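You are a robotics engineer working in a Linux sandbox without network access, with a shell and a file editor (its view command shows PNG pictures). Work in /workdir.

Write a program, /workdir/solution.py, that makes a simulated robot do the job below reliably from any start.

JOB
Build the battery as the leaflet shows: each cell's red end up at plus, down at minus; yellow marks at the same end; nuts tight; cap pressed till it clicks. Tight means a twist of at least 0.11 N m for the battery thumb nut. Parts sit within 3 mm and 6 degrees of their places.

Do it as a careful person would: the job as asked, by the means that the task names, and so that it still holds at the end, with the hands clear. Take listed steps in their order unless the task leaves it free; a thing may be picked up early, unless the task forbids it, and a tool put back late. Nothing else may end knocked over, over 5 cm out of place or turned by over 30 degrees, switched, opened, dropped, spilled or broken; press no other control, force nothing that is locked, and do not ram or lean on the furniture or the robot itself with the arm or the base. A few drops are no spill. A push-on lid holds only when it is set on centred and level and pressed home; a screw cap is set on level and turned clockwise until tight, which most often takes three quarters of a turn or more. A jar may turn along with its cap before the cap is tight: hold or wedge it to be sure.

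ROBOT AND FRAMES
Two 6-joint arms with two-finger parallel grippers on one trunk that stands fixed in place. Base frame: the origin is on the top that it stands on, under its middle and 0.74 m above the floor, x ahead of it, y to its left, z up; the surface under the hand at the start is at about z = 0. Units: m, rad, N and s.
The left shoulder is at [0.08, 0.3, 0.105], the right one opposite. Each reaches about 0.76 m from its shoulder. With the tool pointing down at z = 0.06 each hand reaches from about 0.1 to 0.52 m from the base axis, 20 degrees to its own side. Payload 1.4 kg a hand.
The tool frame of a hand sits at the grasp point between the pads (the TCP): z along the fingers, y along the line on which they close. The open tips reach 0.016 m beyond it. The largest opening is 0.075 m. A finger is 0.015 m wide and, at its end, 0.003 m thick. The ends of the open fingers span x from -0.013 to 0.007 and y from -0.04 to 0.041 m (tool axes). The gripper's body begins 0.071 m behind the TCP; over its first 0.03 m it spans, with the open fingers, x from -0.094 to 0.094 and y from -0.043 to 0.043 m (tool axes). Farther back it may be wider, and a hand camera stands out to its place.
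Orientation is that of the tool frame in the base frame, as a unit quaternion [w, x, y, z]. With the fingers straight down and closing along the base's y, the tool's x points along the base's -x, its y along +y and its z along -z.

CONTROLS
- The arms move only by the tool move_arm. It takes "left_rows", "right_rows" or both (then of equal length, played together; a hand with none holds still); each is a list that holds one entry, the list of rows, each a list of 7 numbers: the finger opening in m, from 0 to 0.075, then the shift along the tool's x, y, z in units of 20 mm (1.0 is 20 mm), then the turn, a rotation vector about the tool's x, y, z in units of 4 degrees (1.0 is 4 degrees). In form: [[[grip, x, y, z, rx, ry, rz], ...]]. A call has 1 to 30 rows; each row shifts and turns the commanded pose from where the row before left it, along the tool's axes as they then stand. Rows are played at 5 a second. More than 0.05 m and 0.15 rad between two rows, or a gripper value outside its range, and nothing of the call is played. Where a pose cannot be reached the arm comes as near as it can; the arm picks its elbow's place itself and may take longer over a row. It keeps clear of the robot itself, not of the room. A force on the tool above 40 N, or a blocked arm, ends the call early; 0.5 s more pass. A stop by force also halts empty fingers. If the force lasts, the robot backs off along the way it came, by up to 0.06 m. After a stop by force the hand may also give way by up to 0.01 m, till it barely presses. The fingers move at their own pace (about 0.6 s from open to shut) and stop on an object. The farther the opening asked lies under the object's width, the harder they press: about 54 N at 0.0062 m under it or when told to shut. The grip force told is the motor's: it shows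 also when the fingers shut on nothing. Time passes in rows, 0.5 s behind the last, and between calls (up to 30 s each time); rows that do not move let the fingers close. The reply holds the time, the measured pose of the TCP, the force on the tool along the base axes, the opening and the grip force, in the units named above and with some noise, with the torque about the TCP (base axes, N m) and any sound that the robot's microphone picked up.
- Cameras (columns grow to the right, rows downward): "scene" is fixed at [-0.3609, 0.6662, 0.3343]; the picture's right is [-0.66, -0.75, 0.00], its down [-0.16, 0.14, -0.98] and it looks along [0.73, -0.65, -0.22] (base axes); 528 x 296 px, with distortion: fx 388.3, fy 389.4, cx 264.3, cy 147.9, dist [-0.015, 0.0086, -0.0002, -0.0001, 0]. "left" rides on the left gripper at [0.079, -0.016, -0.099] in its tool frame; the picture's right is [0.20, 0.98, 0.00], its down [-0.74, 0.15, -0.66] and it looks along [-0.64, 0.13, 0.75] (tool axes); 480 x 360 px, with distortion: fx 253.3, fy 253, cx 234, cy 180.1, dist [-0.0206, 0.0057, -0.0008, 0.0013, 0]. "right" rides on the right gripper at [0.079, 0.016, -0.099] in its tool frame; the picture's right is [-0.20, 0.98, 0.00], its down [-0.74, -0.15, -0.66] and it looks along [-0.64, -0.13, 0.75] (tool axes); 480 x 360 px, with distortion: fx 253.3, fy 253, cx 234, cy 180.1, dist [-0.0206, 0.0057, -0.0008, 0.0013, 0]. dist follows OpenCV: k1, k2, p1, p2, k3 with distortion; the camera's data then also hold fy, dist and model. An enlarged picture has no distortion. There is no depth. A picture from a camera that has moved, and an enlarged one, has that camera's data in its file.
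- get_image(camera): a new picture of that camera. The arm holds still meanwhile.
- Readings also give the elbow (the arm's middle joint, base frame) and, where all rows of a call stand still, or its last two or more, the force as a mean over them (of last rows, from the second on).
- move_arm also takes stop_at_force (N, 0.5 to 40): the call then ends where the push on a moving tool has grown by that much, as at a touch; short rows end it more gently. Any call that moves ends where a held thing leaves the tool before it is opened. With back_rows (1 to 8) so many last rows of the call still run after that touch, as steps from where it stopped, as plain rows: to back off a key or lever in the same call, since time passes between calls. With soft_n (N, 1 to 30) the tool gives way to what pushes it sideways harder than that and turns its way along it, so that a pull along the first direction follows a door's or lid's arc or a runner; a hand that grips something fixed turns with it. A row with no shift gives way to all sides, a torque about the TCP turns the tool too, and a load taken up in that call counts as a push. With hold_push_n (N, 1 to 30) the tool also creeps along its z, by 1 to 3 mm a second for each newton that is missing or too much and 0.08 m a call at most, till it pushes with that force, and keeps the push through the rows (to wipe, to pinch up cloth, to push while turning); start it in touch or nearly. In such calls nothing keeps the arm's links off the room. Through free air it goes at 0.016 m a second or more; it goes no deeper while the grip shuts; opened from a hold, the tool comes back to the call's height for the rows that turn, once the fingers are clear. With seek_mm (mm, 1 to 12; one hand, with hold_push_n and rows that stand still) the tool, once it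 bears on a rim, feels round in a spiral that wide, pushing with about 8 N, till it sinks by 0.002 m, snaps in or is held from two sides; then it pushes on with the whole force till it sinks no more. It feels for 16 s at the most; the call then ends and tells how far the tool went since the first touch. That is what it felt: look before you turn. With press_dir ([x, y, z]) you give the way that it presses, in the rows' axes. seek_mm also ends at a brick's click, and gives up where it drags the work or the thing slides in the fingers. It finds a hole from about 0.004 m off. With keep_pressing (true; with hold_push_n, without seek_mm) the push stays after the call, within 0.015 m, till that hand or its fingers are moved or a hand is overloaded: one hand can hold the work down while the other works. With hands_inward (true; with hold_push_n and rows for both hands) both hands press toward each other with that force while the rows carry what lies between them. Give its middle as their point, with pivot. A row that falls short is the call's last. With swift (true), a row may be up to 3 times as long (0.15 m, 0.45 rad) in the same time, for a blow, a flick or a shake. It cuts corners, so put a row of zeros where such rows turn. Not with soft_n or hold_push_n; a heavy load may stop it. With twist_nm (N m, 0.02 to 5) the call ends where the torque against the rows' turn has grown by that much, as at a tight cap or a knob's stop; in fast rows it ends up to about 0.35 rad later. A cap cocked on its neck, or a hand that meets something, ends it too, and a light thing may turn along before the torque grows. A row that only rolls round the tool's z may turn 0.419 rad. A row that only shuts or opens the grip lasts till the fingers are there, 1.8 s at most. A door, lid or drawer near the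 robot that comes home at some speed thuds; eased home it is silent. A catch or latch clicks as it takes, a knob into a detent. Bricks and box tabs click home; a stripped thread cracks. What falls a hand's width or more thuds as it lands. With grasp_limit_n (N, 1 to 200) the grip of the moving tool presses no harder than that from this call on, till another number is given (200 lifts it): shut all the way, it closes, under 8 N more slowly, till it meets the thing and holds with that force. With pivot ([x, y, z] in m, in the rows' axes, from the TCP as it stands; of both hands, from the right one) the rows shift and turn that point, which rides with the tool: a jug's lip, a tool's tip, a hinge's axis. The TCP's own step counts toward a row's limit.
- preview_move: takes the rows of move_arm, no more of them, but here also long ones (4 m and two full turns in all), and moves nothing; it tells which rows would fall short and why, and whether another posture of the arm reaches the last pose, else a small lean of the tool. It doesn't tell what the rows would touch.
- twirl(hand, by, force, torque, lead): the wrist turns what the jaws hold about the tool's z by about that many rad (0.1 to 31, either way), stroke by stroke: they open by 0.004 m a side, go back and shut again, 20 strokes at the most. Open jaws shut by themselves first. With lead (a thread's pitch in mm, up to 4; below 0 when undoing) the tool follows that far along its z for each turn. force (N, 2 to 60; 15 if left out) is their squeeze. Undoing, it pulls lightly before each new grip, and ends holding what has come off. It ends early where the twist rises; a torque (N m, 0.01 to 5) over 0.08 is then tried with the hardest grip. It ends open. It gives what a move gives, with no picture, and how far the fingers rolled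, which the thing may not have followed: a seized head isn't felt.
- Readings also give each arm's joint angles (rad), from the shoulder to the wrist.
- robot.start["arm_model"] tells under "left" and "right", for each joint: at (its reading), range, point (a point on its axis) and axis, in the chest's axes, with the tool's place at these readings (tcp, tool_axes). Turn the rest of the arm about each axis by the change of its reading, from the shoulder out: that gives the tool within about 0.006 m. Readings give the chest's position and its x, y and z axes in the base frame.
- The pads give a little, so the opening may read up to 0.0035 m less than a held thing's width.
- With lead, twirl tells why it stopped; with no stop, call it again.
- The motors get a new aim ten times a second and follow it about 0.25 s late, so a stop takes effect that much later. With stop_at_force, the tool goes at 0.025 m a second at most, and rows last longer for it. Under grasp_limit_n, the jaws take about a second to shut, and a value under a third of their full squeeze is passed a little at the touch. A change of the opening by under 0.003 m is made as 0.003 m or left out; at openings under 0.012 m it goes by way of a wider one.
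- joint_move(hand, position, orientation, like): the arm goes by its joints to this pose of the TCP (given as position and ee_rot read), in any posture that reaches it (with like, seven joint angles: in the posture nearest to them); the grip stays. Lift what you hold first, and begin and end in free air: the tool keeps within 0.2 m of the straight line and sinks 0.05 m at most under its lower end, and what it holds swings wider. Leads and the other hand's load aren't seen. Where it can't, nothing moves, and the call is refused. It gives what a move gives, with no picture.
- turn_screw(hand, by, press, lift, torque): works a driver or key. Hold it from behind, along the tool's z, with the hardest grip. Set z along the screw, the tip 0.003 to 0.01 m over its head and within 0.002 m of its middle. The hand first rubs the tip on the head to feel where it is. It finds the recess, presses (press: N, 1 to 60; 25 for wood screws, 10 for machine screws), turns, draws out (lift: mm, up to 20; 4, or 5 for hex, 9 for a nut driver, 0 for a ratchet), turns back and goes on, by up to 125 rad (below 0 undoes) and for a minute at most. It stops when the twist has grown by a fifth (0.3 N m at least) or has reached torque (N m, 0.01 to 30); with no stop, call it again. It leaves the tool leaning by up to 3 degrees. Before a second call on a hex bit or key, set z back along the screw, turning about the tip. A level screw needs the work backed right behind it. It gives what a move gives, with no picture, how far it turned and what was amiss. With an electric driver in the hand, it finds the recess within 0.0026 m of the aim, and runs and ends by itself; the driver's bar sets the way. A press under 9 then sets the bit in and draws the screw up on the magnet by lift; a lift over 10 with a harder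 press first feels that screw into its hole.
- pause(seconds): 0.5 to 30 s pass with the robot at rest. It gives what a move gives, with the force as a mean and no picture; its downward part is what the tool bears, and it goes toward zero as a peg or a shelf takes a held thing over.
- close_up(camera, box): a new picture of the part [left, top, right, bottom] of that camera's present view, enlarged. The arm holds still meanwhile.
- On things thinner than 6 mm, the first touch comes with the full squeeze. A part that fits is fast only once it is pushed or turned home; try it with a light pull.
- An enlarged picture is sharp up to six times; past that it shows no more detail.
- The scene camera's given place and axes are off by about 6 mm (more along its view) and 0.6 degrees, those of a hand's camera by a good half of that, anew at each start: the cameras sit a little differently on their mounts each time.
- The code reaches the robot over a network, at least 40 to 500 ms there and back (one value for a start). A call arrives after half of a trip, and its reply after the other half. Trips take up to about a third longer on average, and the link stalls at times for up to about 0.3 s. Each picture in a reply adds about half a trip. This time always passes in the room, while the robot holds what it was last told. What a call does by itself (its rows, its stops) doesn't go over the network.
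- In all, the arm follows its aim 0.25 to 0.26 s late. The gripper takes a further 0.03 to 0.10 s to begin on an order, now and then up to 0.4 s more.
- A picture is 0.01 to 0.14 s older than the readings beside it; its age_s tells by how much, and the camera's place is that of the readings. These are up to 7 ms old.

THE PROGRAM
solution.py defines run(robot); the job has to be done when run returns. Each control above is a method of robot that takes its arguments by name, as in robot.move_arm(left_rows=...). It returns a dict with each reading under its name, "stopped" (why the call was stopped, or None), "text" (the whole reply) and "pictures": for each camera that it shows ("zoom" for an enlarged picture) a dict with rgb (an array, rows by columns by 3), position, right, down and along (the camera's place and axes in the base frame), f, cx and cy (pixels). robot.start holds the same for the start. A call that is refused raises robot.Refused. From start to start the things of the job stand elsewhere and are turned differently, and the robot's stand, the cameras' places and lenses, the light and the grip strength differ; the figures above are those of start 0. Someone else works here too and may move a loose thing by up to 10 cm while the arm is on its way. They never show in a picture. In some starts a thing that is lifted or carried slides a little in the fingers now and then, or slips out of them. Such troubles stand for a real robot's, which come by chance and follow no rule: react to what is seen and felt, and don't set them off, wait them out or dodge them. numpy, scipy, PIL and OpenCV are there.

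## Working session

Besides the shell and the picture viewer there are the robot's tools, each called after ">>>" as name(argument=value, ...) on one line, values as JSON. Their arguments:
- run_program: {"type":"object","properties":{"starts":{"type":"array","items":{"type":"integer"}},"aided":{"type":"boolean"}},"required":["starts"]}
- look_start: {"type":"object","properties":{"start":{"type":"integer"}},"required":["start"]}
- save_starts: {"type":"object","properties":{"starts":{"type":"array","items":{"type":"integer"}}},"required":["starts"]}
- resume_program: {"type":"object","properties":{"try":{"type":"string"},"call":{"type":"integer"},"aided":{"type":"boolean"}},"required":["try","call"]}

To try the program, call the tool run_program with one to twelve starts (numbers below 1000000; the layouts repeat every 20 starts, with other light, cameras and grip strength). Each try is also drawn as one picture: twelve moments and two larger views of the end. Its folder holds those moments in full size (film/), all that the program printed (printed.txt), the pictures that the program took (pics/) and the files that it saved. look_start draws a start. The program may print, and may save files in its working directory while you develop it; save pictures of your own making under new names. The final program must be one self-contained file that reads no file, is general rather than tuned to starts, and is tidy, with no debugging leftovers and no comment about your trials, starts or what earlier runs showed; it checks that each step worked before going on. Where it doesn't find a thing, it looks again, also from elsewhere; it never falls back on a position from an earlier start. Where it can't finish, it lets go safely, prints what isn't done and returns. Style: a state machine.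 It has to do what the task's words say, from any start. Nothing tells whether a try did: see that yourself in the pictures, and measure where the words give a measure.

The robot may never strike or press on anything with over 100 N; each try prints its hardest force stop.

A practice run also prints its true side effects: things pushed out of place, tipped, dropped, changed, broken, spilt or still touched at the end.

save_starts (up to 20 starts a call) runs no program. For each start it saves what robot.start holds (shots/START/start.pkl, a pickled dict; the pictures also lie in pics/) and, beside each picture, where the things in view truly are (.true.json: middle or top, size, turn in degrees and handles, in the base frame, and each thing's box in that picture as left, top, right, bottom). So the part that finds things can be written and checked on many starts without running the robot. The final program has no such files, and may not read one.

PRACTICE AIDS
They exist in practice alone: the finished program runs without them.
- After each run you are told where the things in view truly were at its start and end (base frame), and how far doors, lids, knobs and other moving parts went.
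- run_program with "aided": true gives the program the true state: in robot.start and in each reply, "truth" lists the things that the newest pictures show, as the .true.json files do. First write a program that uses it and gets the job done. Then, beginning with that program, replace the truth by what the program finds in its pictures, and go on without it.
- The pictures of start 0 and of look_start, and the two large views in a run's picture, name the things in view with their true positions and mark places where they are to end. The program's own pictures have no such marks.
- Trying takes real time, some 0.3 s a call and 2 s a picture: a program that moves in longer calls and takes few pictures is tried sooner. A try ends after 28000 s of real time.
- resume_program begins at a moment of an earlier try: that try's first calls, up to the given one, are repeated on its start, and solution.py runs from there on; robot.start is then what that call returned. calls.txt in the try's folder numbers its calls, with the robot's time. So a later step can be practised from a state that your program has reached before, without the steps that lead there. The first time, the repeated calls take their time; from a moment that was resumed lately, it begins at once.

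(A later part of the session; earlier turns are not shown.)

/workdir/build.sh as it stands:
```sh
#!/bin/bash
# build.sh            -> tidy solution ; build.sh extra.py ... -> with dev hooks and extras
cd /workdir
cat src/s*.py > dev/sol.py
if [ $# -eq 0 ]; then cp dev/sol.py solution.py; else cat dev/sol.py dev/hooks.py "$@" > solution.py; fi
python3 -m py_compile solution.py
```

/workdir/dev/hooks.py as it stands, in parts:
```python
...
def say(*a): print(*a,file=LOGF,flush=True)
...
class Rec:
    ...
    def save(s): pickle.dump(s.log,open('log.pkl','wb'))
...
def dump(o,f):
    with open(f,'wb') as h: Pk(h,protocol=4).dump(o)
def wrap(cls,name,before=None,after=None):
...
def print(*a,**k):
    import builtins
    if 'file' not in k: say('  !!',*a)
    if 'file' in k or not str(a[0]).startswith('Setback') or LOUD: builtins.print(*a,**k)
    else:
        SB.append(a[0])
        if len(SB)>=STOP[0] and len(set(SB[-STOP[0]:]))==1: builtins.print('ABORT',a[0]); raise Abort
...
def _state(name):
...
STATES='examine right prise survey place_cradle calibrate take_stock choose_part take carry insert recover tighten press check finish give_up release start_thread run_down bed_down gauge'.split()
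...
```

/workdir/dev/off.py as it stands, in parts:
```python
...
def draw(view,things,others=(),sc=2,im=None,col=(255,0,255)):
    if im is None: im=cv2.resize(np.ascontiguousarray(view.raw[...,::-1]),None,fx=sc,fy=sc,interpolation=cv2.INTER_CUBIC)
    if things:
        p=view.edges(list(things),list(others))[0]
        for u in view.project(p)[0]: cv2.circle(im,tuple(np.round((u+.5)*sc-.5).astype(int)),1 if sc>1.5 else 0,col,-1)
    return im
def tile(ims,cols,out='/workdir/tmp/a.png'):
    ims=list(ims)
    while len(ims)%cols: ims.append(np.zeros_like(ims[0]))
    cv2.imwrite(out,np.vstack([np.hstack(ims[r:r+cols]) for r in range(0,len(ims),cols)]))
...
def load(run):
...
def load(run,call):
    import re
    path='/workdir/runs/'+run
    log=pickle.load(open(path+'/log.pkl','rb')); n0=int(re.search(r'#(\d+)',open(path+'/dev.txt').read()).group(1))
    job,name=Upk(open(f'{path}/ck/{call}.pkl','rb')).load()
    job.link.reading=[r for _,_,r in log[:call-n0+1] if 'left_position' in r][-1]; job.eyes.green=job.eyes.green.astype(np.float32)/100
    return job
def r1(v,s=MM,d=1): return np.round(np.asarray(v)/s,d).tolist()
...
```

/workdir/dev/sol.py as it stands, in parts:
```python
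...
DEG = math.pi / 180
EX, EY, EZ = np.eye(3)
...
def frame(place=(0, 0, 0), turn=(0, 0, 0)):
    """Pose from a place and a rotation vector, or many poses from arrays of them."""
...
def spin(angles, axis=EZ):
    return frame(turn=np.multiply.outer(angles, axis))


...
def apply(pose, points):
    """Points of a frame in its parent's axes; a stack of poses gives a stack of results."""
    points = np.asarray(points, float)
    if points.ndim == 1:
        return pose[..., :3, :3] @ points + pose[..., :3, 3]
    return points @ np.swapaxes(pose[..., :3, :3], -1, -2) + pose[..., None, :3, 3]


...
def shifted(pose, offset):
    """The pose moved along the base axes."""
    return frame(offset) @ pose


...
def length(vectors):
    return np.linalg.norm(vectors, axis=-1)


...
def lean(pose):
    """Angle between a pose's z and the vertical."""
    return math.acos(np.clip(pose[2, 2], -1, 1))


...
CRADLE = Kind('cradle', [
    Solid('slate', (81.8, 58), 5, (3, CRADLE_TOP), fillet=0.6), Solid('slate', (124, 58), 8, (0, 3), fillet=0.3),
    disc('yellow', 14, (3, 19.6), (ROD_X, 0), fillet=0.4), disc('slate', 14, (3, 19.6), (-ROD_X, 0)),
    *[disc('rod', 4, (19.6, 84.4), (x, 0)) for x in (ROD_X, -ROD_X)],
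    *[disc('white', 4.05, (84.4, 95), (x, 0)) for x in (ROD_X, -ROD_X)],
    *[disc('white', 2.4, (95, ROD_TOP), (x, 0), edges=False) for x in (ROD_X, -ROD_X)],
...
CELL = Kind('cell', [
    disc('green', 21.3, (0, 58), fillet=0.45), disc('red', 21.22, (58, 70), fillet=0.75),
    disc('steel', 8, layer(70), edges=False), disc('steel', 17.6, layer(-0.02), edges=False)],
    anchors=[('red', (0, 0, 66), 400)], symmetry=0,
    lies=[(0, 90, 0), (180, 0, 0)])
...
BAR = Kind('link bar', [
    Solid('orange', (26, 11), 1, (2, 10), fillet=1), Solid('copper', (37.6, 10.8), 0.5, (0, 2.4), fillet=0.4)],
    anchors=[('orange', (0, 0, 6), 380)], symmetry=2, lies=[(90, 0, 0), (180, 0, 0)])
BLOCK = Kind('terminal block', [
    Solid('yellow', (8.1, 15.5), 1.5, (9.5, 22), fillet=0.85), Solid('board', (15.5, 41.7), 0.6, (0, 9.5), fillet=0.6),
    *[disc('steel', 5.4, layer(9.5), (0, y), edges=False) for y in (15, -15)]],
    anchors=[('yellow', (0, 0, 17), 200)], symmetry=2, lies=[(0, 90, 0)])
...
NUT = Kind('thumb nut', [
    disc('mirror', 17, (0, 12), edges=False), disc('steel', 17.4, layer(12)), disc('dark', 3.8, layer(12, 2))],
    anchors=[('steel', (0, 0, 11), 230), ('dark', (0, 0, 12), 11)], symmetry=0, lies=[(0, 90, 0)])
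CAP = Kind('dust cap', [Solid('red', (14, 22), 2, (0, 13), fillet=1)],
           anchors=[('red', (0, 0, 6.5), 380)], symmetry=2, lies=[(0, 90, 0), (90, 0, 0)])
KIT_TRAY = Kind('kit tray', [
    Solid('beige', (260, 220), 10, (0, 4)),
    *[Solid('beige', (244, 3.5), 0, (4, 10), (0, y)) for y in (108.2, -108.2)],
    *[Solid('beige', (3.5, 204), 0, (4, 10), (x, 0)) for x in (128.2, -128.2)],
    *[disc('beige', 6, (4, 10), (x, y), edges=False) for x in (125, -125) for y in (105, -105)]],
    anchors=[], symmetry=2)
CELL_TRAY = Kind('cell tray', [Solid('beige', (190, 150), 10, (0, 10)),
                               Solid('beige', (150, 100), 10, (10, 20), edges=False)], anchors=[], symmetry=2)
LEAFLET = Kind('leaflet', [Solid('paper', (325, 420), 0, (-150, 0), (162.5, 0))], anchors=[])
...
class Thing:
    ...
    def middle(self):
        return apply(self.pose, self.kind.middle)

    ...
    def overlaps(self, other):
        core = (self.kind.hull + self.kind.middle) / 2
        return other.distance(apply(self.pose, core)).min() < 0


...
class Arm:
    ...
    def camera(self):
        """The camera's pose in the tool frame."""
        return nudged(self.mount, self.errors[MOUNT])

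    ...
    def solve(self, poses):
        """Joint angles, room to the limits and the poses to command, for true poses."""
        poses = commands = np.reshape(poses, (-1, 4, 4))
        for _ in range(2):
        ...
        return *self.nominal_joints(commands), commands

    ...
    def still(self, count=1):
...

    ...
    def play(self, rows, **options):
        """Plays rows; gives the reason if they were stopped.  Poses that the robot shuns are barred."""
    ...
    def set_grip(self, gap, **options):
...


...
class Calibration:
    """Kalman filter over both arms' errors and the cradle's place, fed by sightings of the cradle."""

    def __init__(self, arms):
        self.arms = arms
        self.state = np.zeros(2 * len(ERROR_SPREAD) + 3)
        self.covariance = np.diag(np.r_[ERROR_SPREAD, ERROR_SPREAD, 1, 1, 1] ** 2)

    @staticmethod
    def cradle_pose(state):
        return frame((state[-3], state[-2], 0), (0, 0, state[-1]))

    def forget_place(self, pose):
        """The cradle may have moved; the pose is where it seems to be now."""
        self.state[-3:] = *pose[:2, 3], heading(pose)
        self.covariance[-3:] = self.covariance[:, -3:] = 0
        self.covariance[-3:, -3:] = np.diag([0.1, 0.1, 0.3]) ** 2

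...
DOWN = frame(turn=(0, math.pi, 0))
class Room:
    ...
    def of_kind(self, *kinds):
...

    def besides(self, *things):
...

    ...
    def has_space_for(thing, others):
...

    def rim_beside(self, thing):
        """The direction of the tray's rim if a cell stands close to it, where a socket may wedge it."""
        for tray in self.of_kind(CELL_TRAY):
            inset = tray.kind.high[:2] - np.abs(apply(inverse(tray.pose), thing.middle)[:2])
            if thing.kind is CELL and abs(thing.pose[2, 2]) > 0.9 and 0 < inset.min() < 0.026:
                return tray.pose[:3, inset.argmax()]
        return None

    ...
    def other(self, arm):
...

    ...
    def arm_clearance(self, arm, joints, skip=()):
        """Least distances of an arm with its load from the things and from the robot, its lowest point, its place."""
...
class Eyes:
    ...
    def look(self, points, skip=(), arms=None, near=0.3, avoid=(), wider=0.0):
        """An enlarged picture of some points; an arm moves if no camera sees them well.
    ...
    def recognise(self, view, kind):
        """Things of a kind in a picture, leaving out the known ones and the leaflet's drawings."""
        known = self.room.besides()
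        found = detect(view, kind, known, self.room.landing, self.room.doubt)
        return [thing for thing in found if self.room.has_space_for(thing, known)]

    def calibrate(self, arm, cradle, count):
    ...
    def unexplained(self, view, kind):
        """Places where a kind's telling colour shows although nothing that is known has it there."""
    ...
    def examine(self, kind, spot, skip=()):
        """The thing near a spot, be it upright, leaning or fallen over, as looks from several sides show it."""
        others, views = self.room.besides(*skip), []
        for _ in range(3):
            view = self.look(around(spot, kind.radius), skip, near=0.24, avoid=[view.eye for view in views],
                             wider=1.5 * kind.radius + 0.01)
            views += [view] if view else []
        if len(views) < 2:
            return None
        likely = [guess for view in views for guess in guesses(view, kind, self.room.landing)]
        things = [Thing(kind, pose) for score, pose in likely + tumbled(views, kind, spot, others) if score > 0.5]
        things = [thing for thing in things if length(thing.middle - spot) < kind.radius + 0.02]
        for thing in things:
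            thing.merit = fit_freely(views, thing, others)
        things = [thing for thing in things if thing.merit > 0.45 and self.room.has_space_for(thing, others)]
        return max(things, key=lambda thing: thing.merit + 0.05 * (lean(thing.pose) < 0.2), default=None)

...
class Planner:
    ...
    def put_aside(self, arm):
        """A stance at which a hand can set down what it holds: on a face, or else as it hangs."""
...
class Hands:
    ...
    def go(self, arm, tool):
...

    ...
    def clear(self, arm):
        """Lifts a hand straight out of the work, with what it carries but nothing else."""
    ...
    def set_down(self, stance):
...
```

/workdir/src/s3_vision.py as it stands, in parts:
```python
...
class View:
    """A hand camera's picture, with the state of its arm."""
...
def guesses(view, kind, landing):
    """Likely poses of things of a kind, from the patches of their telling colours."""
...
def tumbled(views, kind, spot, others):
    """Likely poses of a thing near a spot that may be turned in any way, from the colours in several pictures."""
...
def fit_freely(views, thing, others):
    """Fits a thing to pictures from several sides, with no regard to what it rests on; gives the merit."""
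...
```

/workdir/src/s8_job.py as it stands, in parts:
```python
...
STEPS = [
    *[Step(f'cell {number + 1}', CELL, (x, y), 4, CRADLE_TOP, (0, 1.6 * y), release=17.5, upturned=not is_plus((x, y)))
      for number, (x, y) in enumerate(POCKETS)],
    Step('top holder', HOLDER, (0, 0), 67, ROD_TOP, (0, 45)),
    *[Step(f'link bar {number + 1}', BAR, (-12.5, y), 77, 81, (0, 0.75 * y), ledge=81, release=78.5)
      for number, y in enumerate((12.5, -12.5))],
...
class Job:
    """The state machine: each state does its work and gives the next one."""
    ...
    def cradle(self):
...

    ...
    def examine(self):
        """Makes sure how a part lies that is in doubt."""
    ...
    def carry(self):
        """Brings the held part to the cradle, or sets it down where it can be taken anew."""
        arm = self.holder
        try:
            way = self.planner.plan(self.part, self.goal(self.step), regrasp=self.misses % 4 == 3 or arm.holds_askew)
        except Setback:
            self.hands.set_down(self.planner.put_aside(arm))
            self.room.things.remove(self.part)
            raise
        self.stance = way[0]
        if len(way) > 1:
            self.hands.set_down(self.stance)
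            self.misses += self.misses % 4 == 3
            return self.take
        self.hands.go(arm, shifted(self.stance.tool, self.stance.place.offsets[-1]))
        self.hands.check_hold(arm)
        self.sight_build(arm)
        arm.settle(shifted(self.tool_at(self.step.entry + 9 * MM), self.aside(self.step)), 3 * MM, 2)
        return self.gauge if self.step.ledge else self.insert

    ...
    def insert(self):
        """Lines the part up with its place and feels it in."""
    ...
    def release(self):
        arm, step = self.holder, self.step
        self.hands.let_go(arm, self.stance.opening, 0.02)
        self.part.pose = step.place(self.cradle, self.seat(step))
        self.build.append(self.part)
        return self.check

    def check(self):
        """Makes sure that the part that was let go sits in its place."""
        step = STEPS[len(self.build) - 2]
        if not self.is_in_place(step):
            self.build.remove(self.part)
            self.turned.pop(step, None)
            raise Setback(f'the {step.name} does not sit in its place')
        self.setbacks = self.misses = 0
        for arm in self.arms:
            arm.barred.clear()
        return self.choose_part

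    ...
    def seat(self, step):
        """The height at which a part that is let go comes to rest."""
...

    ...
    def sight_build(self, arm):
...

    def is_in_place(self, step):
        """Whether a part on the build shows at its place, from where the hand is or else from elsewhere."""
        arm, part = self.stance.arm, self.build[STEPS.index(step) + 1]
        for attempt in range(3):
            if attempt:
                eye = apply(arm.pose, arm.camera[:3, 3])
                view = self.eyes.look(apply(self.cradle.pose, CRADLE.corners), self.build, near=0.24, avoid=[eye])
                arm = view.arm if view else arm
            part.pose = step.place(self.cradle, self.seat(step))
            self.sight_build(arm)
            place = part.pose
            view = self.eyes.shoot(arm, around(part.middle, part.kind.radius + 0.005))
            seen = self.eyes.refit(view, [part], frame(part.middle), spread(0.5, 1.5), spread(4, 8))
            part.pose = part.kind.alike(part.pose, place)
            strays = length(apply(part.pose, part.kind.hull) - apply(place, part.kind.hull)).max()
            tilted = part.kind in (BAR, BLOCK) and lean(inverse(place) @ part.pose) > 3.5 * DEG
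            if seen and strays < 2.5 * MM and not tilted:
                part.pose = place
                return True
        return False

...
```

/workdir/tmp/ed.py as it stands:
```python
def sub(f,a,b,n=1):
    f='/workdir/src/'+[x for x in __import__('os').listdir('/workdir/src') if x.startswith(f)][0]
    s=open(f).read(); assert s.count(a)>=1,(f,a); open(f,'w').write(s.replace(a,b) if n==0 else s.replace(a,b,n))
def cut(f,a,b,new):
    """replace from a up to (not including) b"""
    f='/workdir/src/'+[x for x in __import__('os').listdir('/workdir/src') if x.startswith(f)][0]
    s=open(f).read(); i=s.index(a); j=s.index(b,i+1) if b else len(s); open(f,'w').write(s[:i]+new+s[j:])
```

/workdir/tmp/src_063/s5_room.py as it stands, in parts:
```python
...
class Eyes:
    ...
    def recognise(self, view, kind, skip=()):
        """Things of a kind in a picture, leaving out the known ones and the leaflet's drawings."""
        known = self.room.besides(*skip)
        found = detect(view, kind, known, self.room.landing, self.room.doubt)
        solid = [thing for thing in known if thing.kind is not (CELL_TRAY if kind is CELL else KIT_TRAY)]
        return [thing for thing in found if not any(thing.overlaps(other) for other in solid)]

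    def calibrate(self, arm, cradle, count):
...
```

```bash
cd /workdir; python3 - <<'E'
import sys; sys.path.insert(0,'tmp')
from ed import *
sub('s5',"""        return [thing for thing in found if self.room.has_space_for(thing, known)]
""","""        solid = [thing for thing in known if thing.kind is not (CELL_TRAY if kind is CELL else KIT_TRAY)]
        return [thing for thing in found if not any(thing.overlaps(other) for other in solid)]
""")
cut('s5',"    @staticmethod\n    def has_space_for","    def rim_beside",'')
sub('s5',"""        things = [thing for thing in things if thing.merit > 0.45 and self.room.has_space_for(thing, others)]
""","""        rivals = [other for other in others if other.kind in (CELL, BAR, BLOCK, NUT, CAP, LEAFLET)]
        things = [thing for thing in things if thing.merit > 0.45 and not any(map(thing.overlaps, rivals))]
""")
cut('s8',"        arm, part = self.stance.arm, self.build[STEPS.index(step) + 1]\n","            part.pose = step.place(self.cradle, self.seat(step))\n            self.sight_build","""        arm, part, tried = self.stance.arm, self.build[STEPS.index(step) + 1], []
        for _ in range(4):
            part.pose = step.place(self.cradle, self.seat(step))
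            if tried:
                points = np.r_[apply(self.cradle.pose, CRADLE.corners), apply(part.pose, part.kind.corners)]
                view = self.eyes.look(points, self.build, near=0.24, avoid=tried)
                arm = view.arm if view else arm
            tried.append(apply(arm.pose, arm.camera[:3, 3]))
""")
sub('s8',"""            part.pose = step.place(self.cradle, self.seat(step))
            self.sight_build(arm)
            place = part.pose""","""            self.sight_build(arm)
            place = part.pose""")
sub('s8',"""            self.turned.pop(step, None)
            raise""","""            self.turned.pop(step, None)
            self.part.doubtful = True
            raise""")
E
sed -n '/def is_in_place/,/return False/p' src/s8_job.py
cat > dev/drop.py <<'E'
TN={CELL:'round cell',BAR:'link bar',BLOCK:'terminal block',NUT:'battery thumb nut',CAP:'dust cap'}
def _truth(t,e,k,spot,*a):
    T=[x for x in REC[0].truth or [] if x['name']==TN.get(k)]
    if T: x=min(T,key=lambda x:length(np.array(x['centre'])-spot)); say('      truth',r1(x['centre'],d=0),'tilt',x.get('tilt'))
wrap(Eyes,'examine',after=_truth)
def run(robot):
    for n in [n for n,f in vars(Job).items() if n in STATES]: _state(n)
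    rec=Rec(robot); job=Job(rec); rng=np.random.default_rng(int(robot.start['left_position'][2]*1e4)+int(robot.start['pictures']['left']['f']*10))
    def until(state,end,most=4):
        n=0
        while state!=end:
            try: state=state()
            except Setback as s:
                say('  !! Setback:',s); n+=1; state=job.recover
                if n>=most: return False
            if state==job.give_up: return False
        return True
    try:
        until(job.survey,job.choose_part); job.cradle_placed=True; res=[]
        for kind in [BAR,NUT,CELL,CAP,BLOCK,CELL,BAR,NUT]:
            if time.time()-T0>2000: break
            step=next(s for s in STEPS if s.kind is kind); Job.step=property(lambda s:step); job.rightings=0
            if not until(job.choose_part,job.carry): res.append(kind.name+' first take failed'); job.hands.clear(job.arms[0]); job.hands.clear(job.arms[1]); continue
            arm,part=job.holder,job.part
            try:
                job.hands.clear(arm)
                near=[t.middle for t in job.room.of_kind(CRADLE,CELL_TRAY,KIT_TRAY)]
                for _ in range(500):
                    p=near[rng.integers(3)]*(1,1,0)+rng.normal(size=3)*(.05,.05,0)+rng.uniform(.12,.15)*EZ+(kind is CELL)*.04*EZ
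                    T=frame(p)@frame(turn=np.r_[rng.normal(size=2)*.5,0])@spin(rng.uniform(0,6.3))@DOWN
                    (q,),(room,),_=arm.solve(T)
                    if room>.1 and (job.room.arm_clearance(arm,q)[0]>.015).all(): break
                job.hands.go(arm,T)
            except Setback as s: say('  !! drop move',s)
            arm.held=None; arm.set_grip(.05); arm.play(arm.still(6)); job.room.things.remove(part); part.pose=shifted(part.pose,-part.middle[2]*EZ)
            job.put_off+=job.room.of_kind(kind); say('DROP',kind.name,'#%d'%rec.n,r1(part.middle,d=0))
            t0=job.link.reading['t']; ok=until(job.choose_part,job.carry); res.append('%s %s %.0fs'%(kind.name.split()[-1],'ok' if ok else 'FAIL',job.link.reading['t']-t0)); say('RESULT',res[-1])
            try:
                for a in job.arms: job.hands.clear(a)
                if job.holder: job.hands.set_down(job.planner.put_aside(job.holder))
            except Setback as s: say('  !! aside',s); break
            job.put_off=[job.part]
        print(res)
    except Exception: say(traceback.format_exc()); print('CRASH',traceback.format_exc()[-300:])
    finally: rec.save(); pickle.dump(rec.views,open('views.pkl','wb')); say('end #%d r%.0f'%(rec.n,time.time()-T0))
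E
./build.sh dev/drop.py
cat > tmp/f5.py <<'E'
# offline examine on the leaning cell of 137
import sys; sys.path.insert(0,'/workdir/dev')
from off import *
def views_of(run,job,calls):
    log=pickle.load(open(f'/workdir/runs/{run}/log.pkl','rb')); out=[]
    for c in calls:
        while 'zoom' not in log[c][2].get('pictures',{}): c-=1
        job.link.reading=[r for _,_,r in log[:c+1] if 'left_position' in r][-1]
        arm=job.arms[log[c][1]['camera']=='right']; arm.trailing=arm.joints
        v=View(arm,log[c][2]['pictures']['zoom']); v.raw=log[c][2]['pictures']['zoom']['rgb']; out.append(v)
    return out
if __name__=='__main__':
    job=load('063_start137',1162); V=views_of('063_start137',job,[1165,1167,1169,302])
    for v in V: print([r1(s) for s in job.eyes.unexplained(v,CELL)])
    spot=next(job.eyes.unexplained(V[1],CELL)); it=iter([V[1],V[0],V[3]]); job.eyes.look=lambda *a,**k: next(it)
    t0=time.time(); t=job.eyes.examine(CELL,spot); print(t and (t.merit,r1(t.middle),lean(t.pose)/DEG),time.time()-t0)
    tile([draw(v,[t],job.room.things,sc=1) for v in V],2)
E
python3 tmp/f5.py
```

```text
    def is_in_place(self, step):
        """Whether a part on the build shows at its place, from where the hand is or else from elsewhere."""
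        arm, part, tried = self.stance.arm, self.build[STEPS.index(step) + 1], []
        for _ in range(4):
            part.pose = step.place(self.cradle, self.seat(step))
            if tried:
                points = np.r_[apply(self.cradle.pose, CRADLE.corners), apply(part.pose, part.kind.corners)]
                view = self.eyes.look(points, self.build, near=0.24, avoid=tried)
                arm = view.arm if view else arm
            tried.append(apply(arm.pose, arm.camera[:3, 3]))
            self.sight_build(arm)
            place = part.pose
            view = self.eyes.shoot(arm, around(part.middle, part.kind.radius + 0.005))
            seen = self.eyes.refit(view, [part], frame(part.middle), spread(0.5, 1.5), spread(4, 8))
            part.pose = part.kind.alike(part.pose, place)
            strays = length(apply(part.pose, part.kind.hull) - apply(place, part.kind.hull)).max()
            tilted = part.kind in (BAR, BLOCK) and lean(inverse(place) @ part.pose) > 3.5 * DEG
            if seen and strays < 2.5 * MM and not tilted:
                part.pose = place
                return True
        return False
[[344.0, 142.6, 0.0]]
[[344.2, 141.4, 0.0]]
[]
[[336.9, 155.8, 0.0]]
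None 1.3946638107299805Traceback (most recent call last):
  File "/workdir/tmp/f5.py", line 17, in <module>
    tile([draw(v,[t],job.room.things,sc=1) for v in V],2)
          ~~~~^^^^^^^^^^^^^^^^^^^^^^^^^^^^
  File "/workdir/dev/off.py", line 23, in draw
    p=view.edges(list(things),list(others))[0]
      ~~~~~~~~~~^^^^^^^^^^^^^^^^^^^^^^^^^^^
  File "/workdir/dev/sol.py", line 567, in edges
    eye = apply(inverse(thing.pose), self.eye)
                        ^^^^^^^^^^
AttributeError: 'NoneType' object has no attribute 'pose'
```

```bash
cd /workdir; cat > tmp/f6.py <<'E'
import sys; sys.path.insert(0,'/workdir/tmp')
from f5 import *
job=load('063_start137',1162); V=views_of('063_start137',job,[1167,1165,302]); spot=next(job.eyes.unexplained(V[0],CELL)); others=job.room.besides()
V=V[:int(sys.argv[1])]
L=[g for v in V for g in guesses(v,CELL,job.room.landing)]; T=tumbled(V,CELL,spot,others); best=None
for s,p in L+T:
    t=Thing(CELL,p); a=r1(t.middle,d=0),round(lean(p)/DEG)
    if length(t.middle-spot)>.06: continue
    t.merit=fit_freely(V,t,others); print(round(s,2),a,r1(t.middle,d=0),round(lean(t.pose)/DEG),round(t.merit,2))
    if not best or t.merit>best.merit: best=t
tile([draw(v,[best],others,sc=1) for v in V],len(V))
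E
python3 tmp/f6.py 3;
```

```text
0.75 ([328.0, 167.0, 11.0], 90) [327.0, 168.0, 6.0] 107 0.28
0.73 ([312.0, 182.0, 11.0], 90) [309.0, 183.0, 25.0] 76 0.25
0.65 ([323.0, 164.0, 11.0], 90) [322.0, 165.0, 19.0] 118 0.36
0.51 ([319.0, 193.0, 11.0], 90) [313.0, 188.0, 15.0] 106 0.17
0.55 ([324.0, 182.0, 11.0], 90) [320.0, 181.0, 6.0] 115 0.19
0.26 ([336.0, 155.0, 35.0], 180) [327.0, 154.0, 31.0] 167 0.08
0.58 ([312.0, 162.0, 40.0], 97) [314.0, 162.0, 39.0] 120 0.23
0.55 ([318.0, 166.0, 34.0], 100) [323.0, 166.0, 19.0] 118 0.28
0.6 ([319.0, 165.0, 26.0], 95) [322.0, 165.0, 19.0] 118 0.36
0.56 ([320.0, 164.0, 15.0], 93) [322.0, 165.0, 19.0] 118 0.35
```

View /workdir/tmp/a.png

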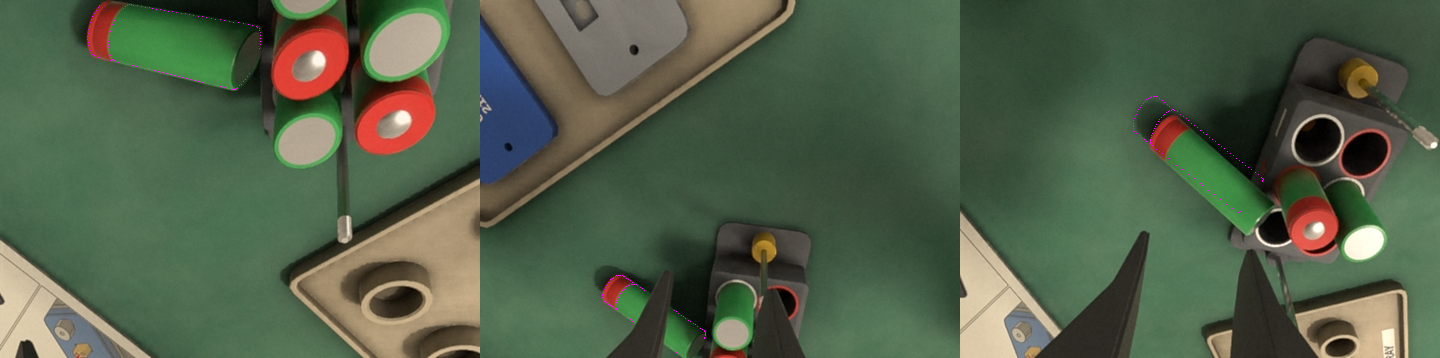

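```bash
cd /workdir && ls && ls src dev tmp | head -120 && wc -l src/*.py && cat build.sh && cat dev/drop.py
```

```text
__pycache__
build.sh
dev
pics
runs
shots
solution.py
src
start0
tmp
dev:
base.py
bias.py
calls.py
dims.py
drop.py
e1.py
e2.py
e3.py
e4.py
e5.py
e6.py
e7.py
e8.py
fit.py
hooks.py
jt.py
lg.sh
off.py
res.sh
sb.sh
scale.py
sh.py
show.sh
sol.py
tr.py
vw.py
x1.py
x2.py
x3.py
x4.py

src:
s1_geom.py
s2_shapes.py
s3_vision.py
s4_arm.py
s5_room.py
s6_plan.py
s7_hands.py
s8_job.py

tmp:
a.png
a1.png
b.png
c1.pkl
c1.py
c2.py
c3.py
c4.pkl
c4.py
c5.py
c6.py
e.py
e1.py
e2.py
e3.py
e4.py
ed.py
f1.py
f2.py
f3.py
f4.py
f5.py
f6.py
g1.py
g2.out
g2.py
g3.py
g4.py
h1.py
j1.py
j2.py
k1.py
k2.py
k3.py
left0.png
left1.png
m.py
m1.py
m2.py
m3.py
m4.py
m5.py
m6.py
maps.pkl
mont.py
n1.py
n2.py
o1.txt
o2.txt
p1.py
p2.py
p3.py
pv.py
resume.py
right0.png
right1.png
s1.py
scene0.png
scene1.png
src_063
t.py
t1.py
t2.py
truth.txt
v1.py
v2.py
v3.py
v4.py
v5.py
v6.py
v7.py
v8.py
v9.py
x1.py
x2.py
x3.py
x4.py
   114 src/s1_geom.py
   292 src/s2_shapes.py
   349 src/s3_vision.py
   354 src/s4_arm.py
   556 src/s5_room.py
   264 src/s6_plan.py
   185 src/s7_hands.py
   453 src/s8_job.py
  2567 total
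#!/bin/bash
# build.sh            -> tidy solution ; build.sh extra.py ... -> with dev hooks and extras
cd /workdir
cat src/s*.py > dev/sol.py
if [ $# -eq 0 ]; then cp dev/sol.py solution.py; else cat dev/sol.py dev/hooks.py "$@" > solution.py; fi
python3 -m py_compile solution.py
TN={CELL:'round cell',BAR:'link bar',BLOCK:'terminal block',NUT:'battery thumb nut',CAP:'dust cap'}
def _truth(t,e,k,spot,*a):
    T=[x for x in REC[0].truth or [] if x['name']==TN.get(k)]
    if T: x=min(T,key=lambda x:length(np.array(x['centre'])-spot)); say('      truth',r1(x['centre'],d=0),'tilt',x.get('tilt'))
wrap(Eyes,'examine',after=_truth)
def run(robot):
    for n in [n for n,f in vars(Job).items() if n in STATES]: _state(n)
    rec=Rec(robot); job=Job(rec); rng=np.random.default_rng(int(robot.start['left_position'][2]*1e4)+int(robot.start['pictures']['left']['f']*10))
    def until(state,end,most=4):
        n=0
        while state!=end:
            try: state=state()
            except Setback as s:
                say('  !! Setback:',s); n+=1; state=job.recover
                if n>=most: return False
            if state==job.give_up: return False
        return True
    try:
        until(job.survey,job.choose_part); job.cradle_placed=True; res=[]
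        for kind in [BAR,NUT,CELL,CAP,BLOCK,CELL,BAR,NUT]:
            if time.time()-T0>2000: break
            step=next(s for s in STEPS if s.kind is kind); Job.step=property(lambda s:step); job.rightings=0
            if not until(job.choose_part,job.carry): res.append(kind.name+' first take failed'); job.hands.clear(job.arms[0]); job.hands.clear(job.arms[1]); continue
            arm,part=job.holder,job.part
            try:
                job.hands.clear(arm)
                near=[t.middle for t in job.room.of_kind(CRADLE,CELL_TRAY,KIT_TRAY)]
                for _ in range(500):
                    p=near[rng.integers(3)]*(1,1,0)+rng.normal(size=3)*(.05,.05,0)+rng.uniform(.12,.15)*EZ+(kind is CELL)*.04*EZ
                    T=frame(p)@frame(turn=np.r_[rng.normal(size=2)*.5,0])@spin(rng.uniform(0,6.3))@DOWN
                    (q,),(room,),_=arm.solve(T)
                    if room>.1 and (job.room.arm_clearance(arm,q)[0]>.015).all(): break
                job.hands.go(arm,T)
            except Setback as s: say('  !! drop move',s)
            arm.held=None; arm.set_grip(.05); arm.play(arm.still(6)); job.room.things.remove(part); part.pose=shifted(part.pose,-part.middle[2]*EZ)
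            job.put_off+=job.room.of_kind(kind); say('DROP',kind.name,'#%d'%rec.n,r1(part.middle,d=0))
            t0=job.link.reading['t']; ok=until(job.choose_part,job.carry); res.append('%s %s %.0fs'%(kind.name.split()[-1],'ok' if ok else 'FAIL',job.link.reading['t']-t0)); say('RESULT',res[-1])
            try:
                for a in job.arms: job.hands.clear(a)
                if job.holder: job.hands.set_down(job.planner.put_aside(job.holder))
            except Setback as s: say('  !! aside',s); break
            job.put_off=[job.part]
        print(res)
    except Exception: say(traceback.format_exc()); print('CRASH',traceback.format_exc()[-300:])
    finally: rec.save(); pickle.dump(rec.views,open('views.pkl','wb')); say('end #%d r%.0f'%(rec.n,time.time()-T0))
```

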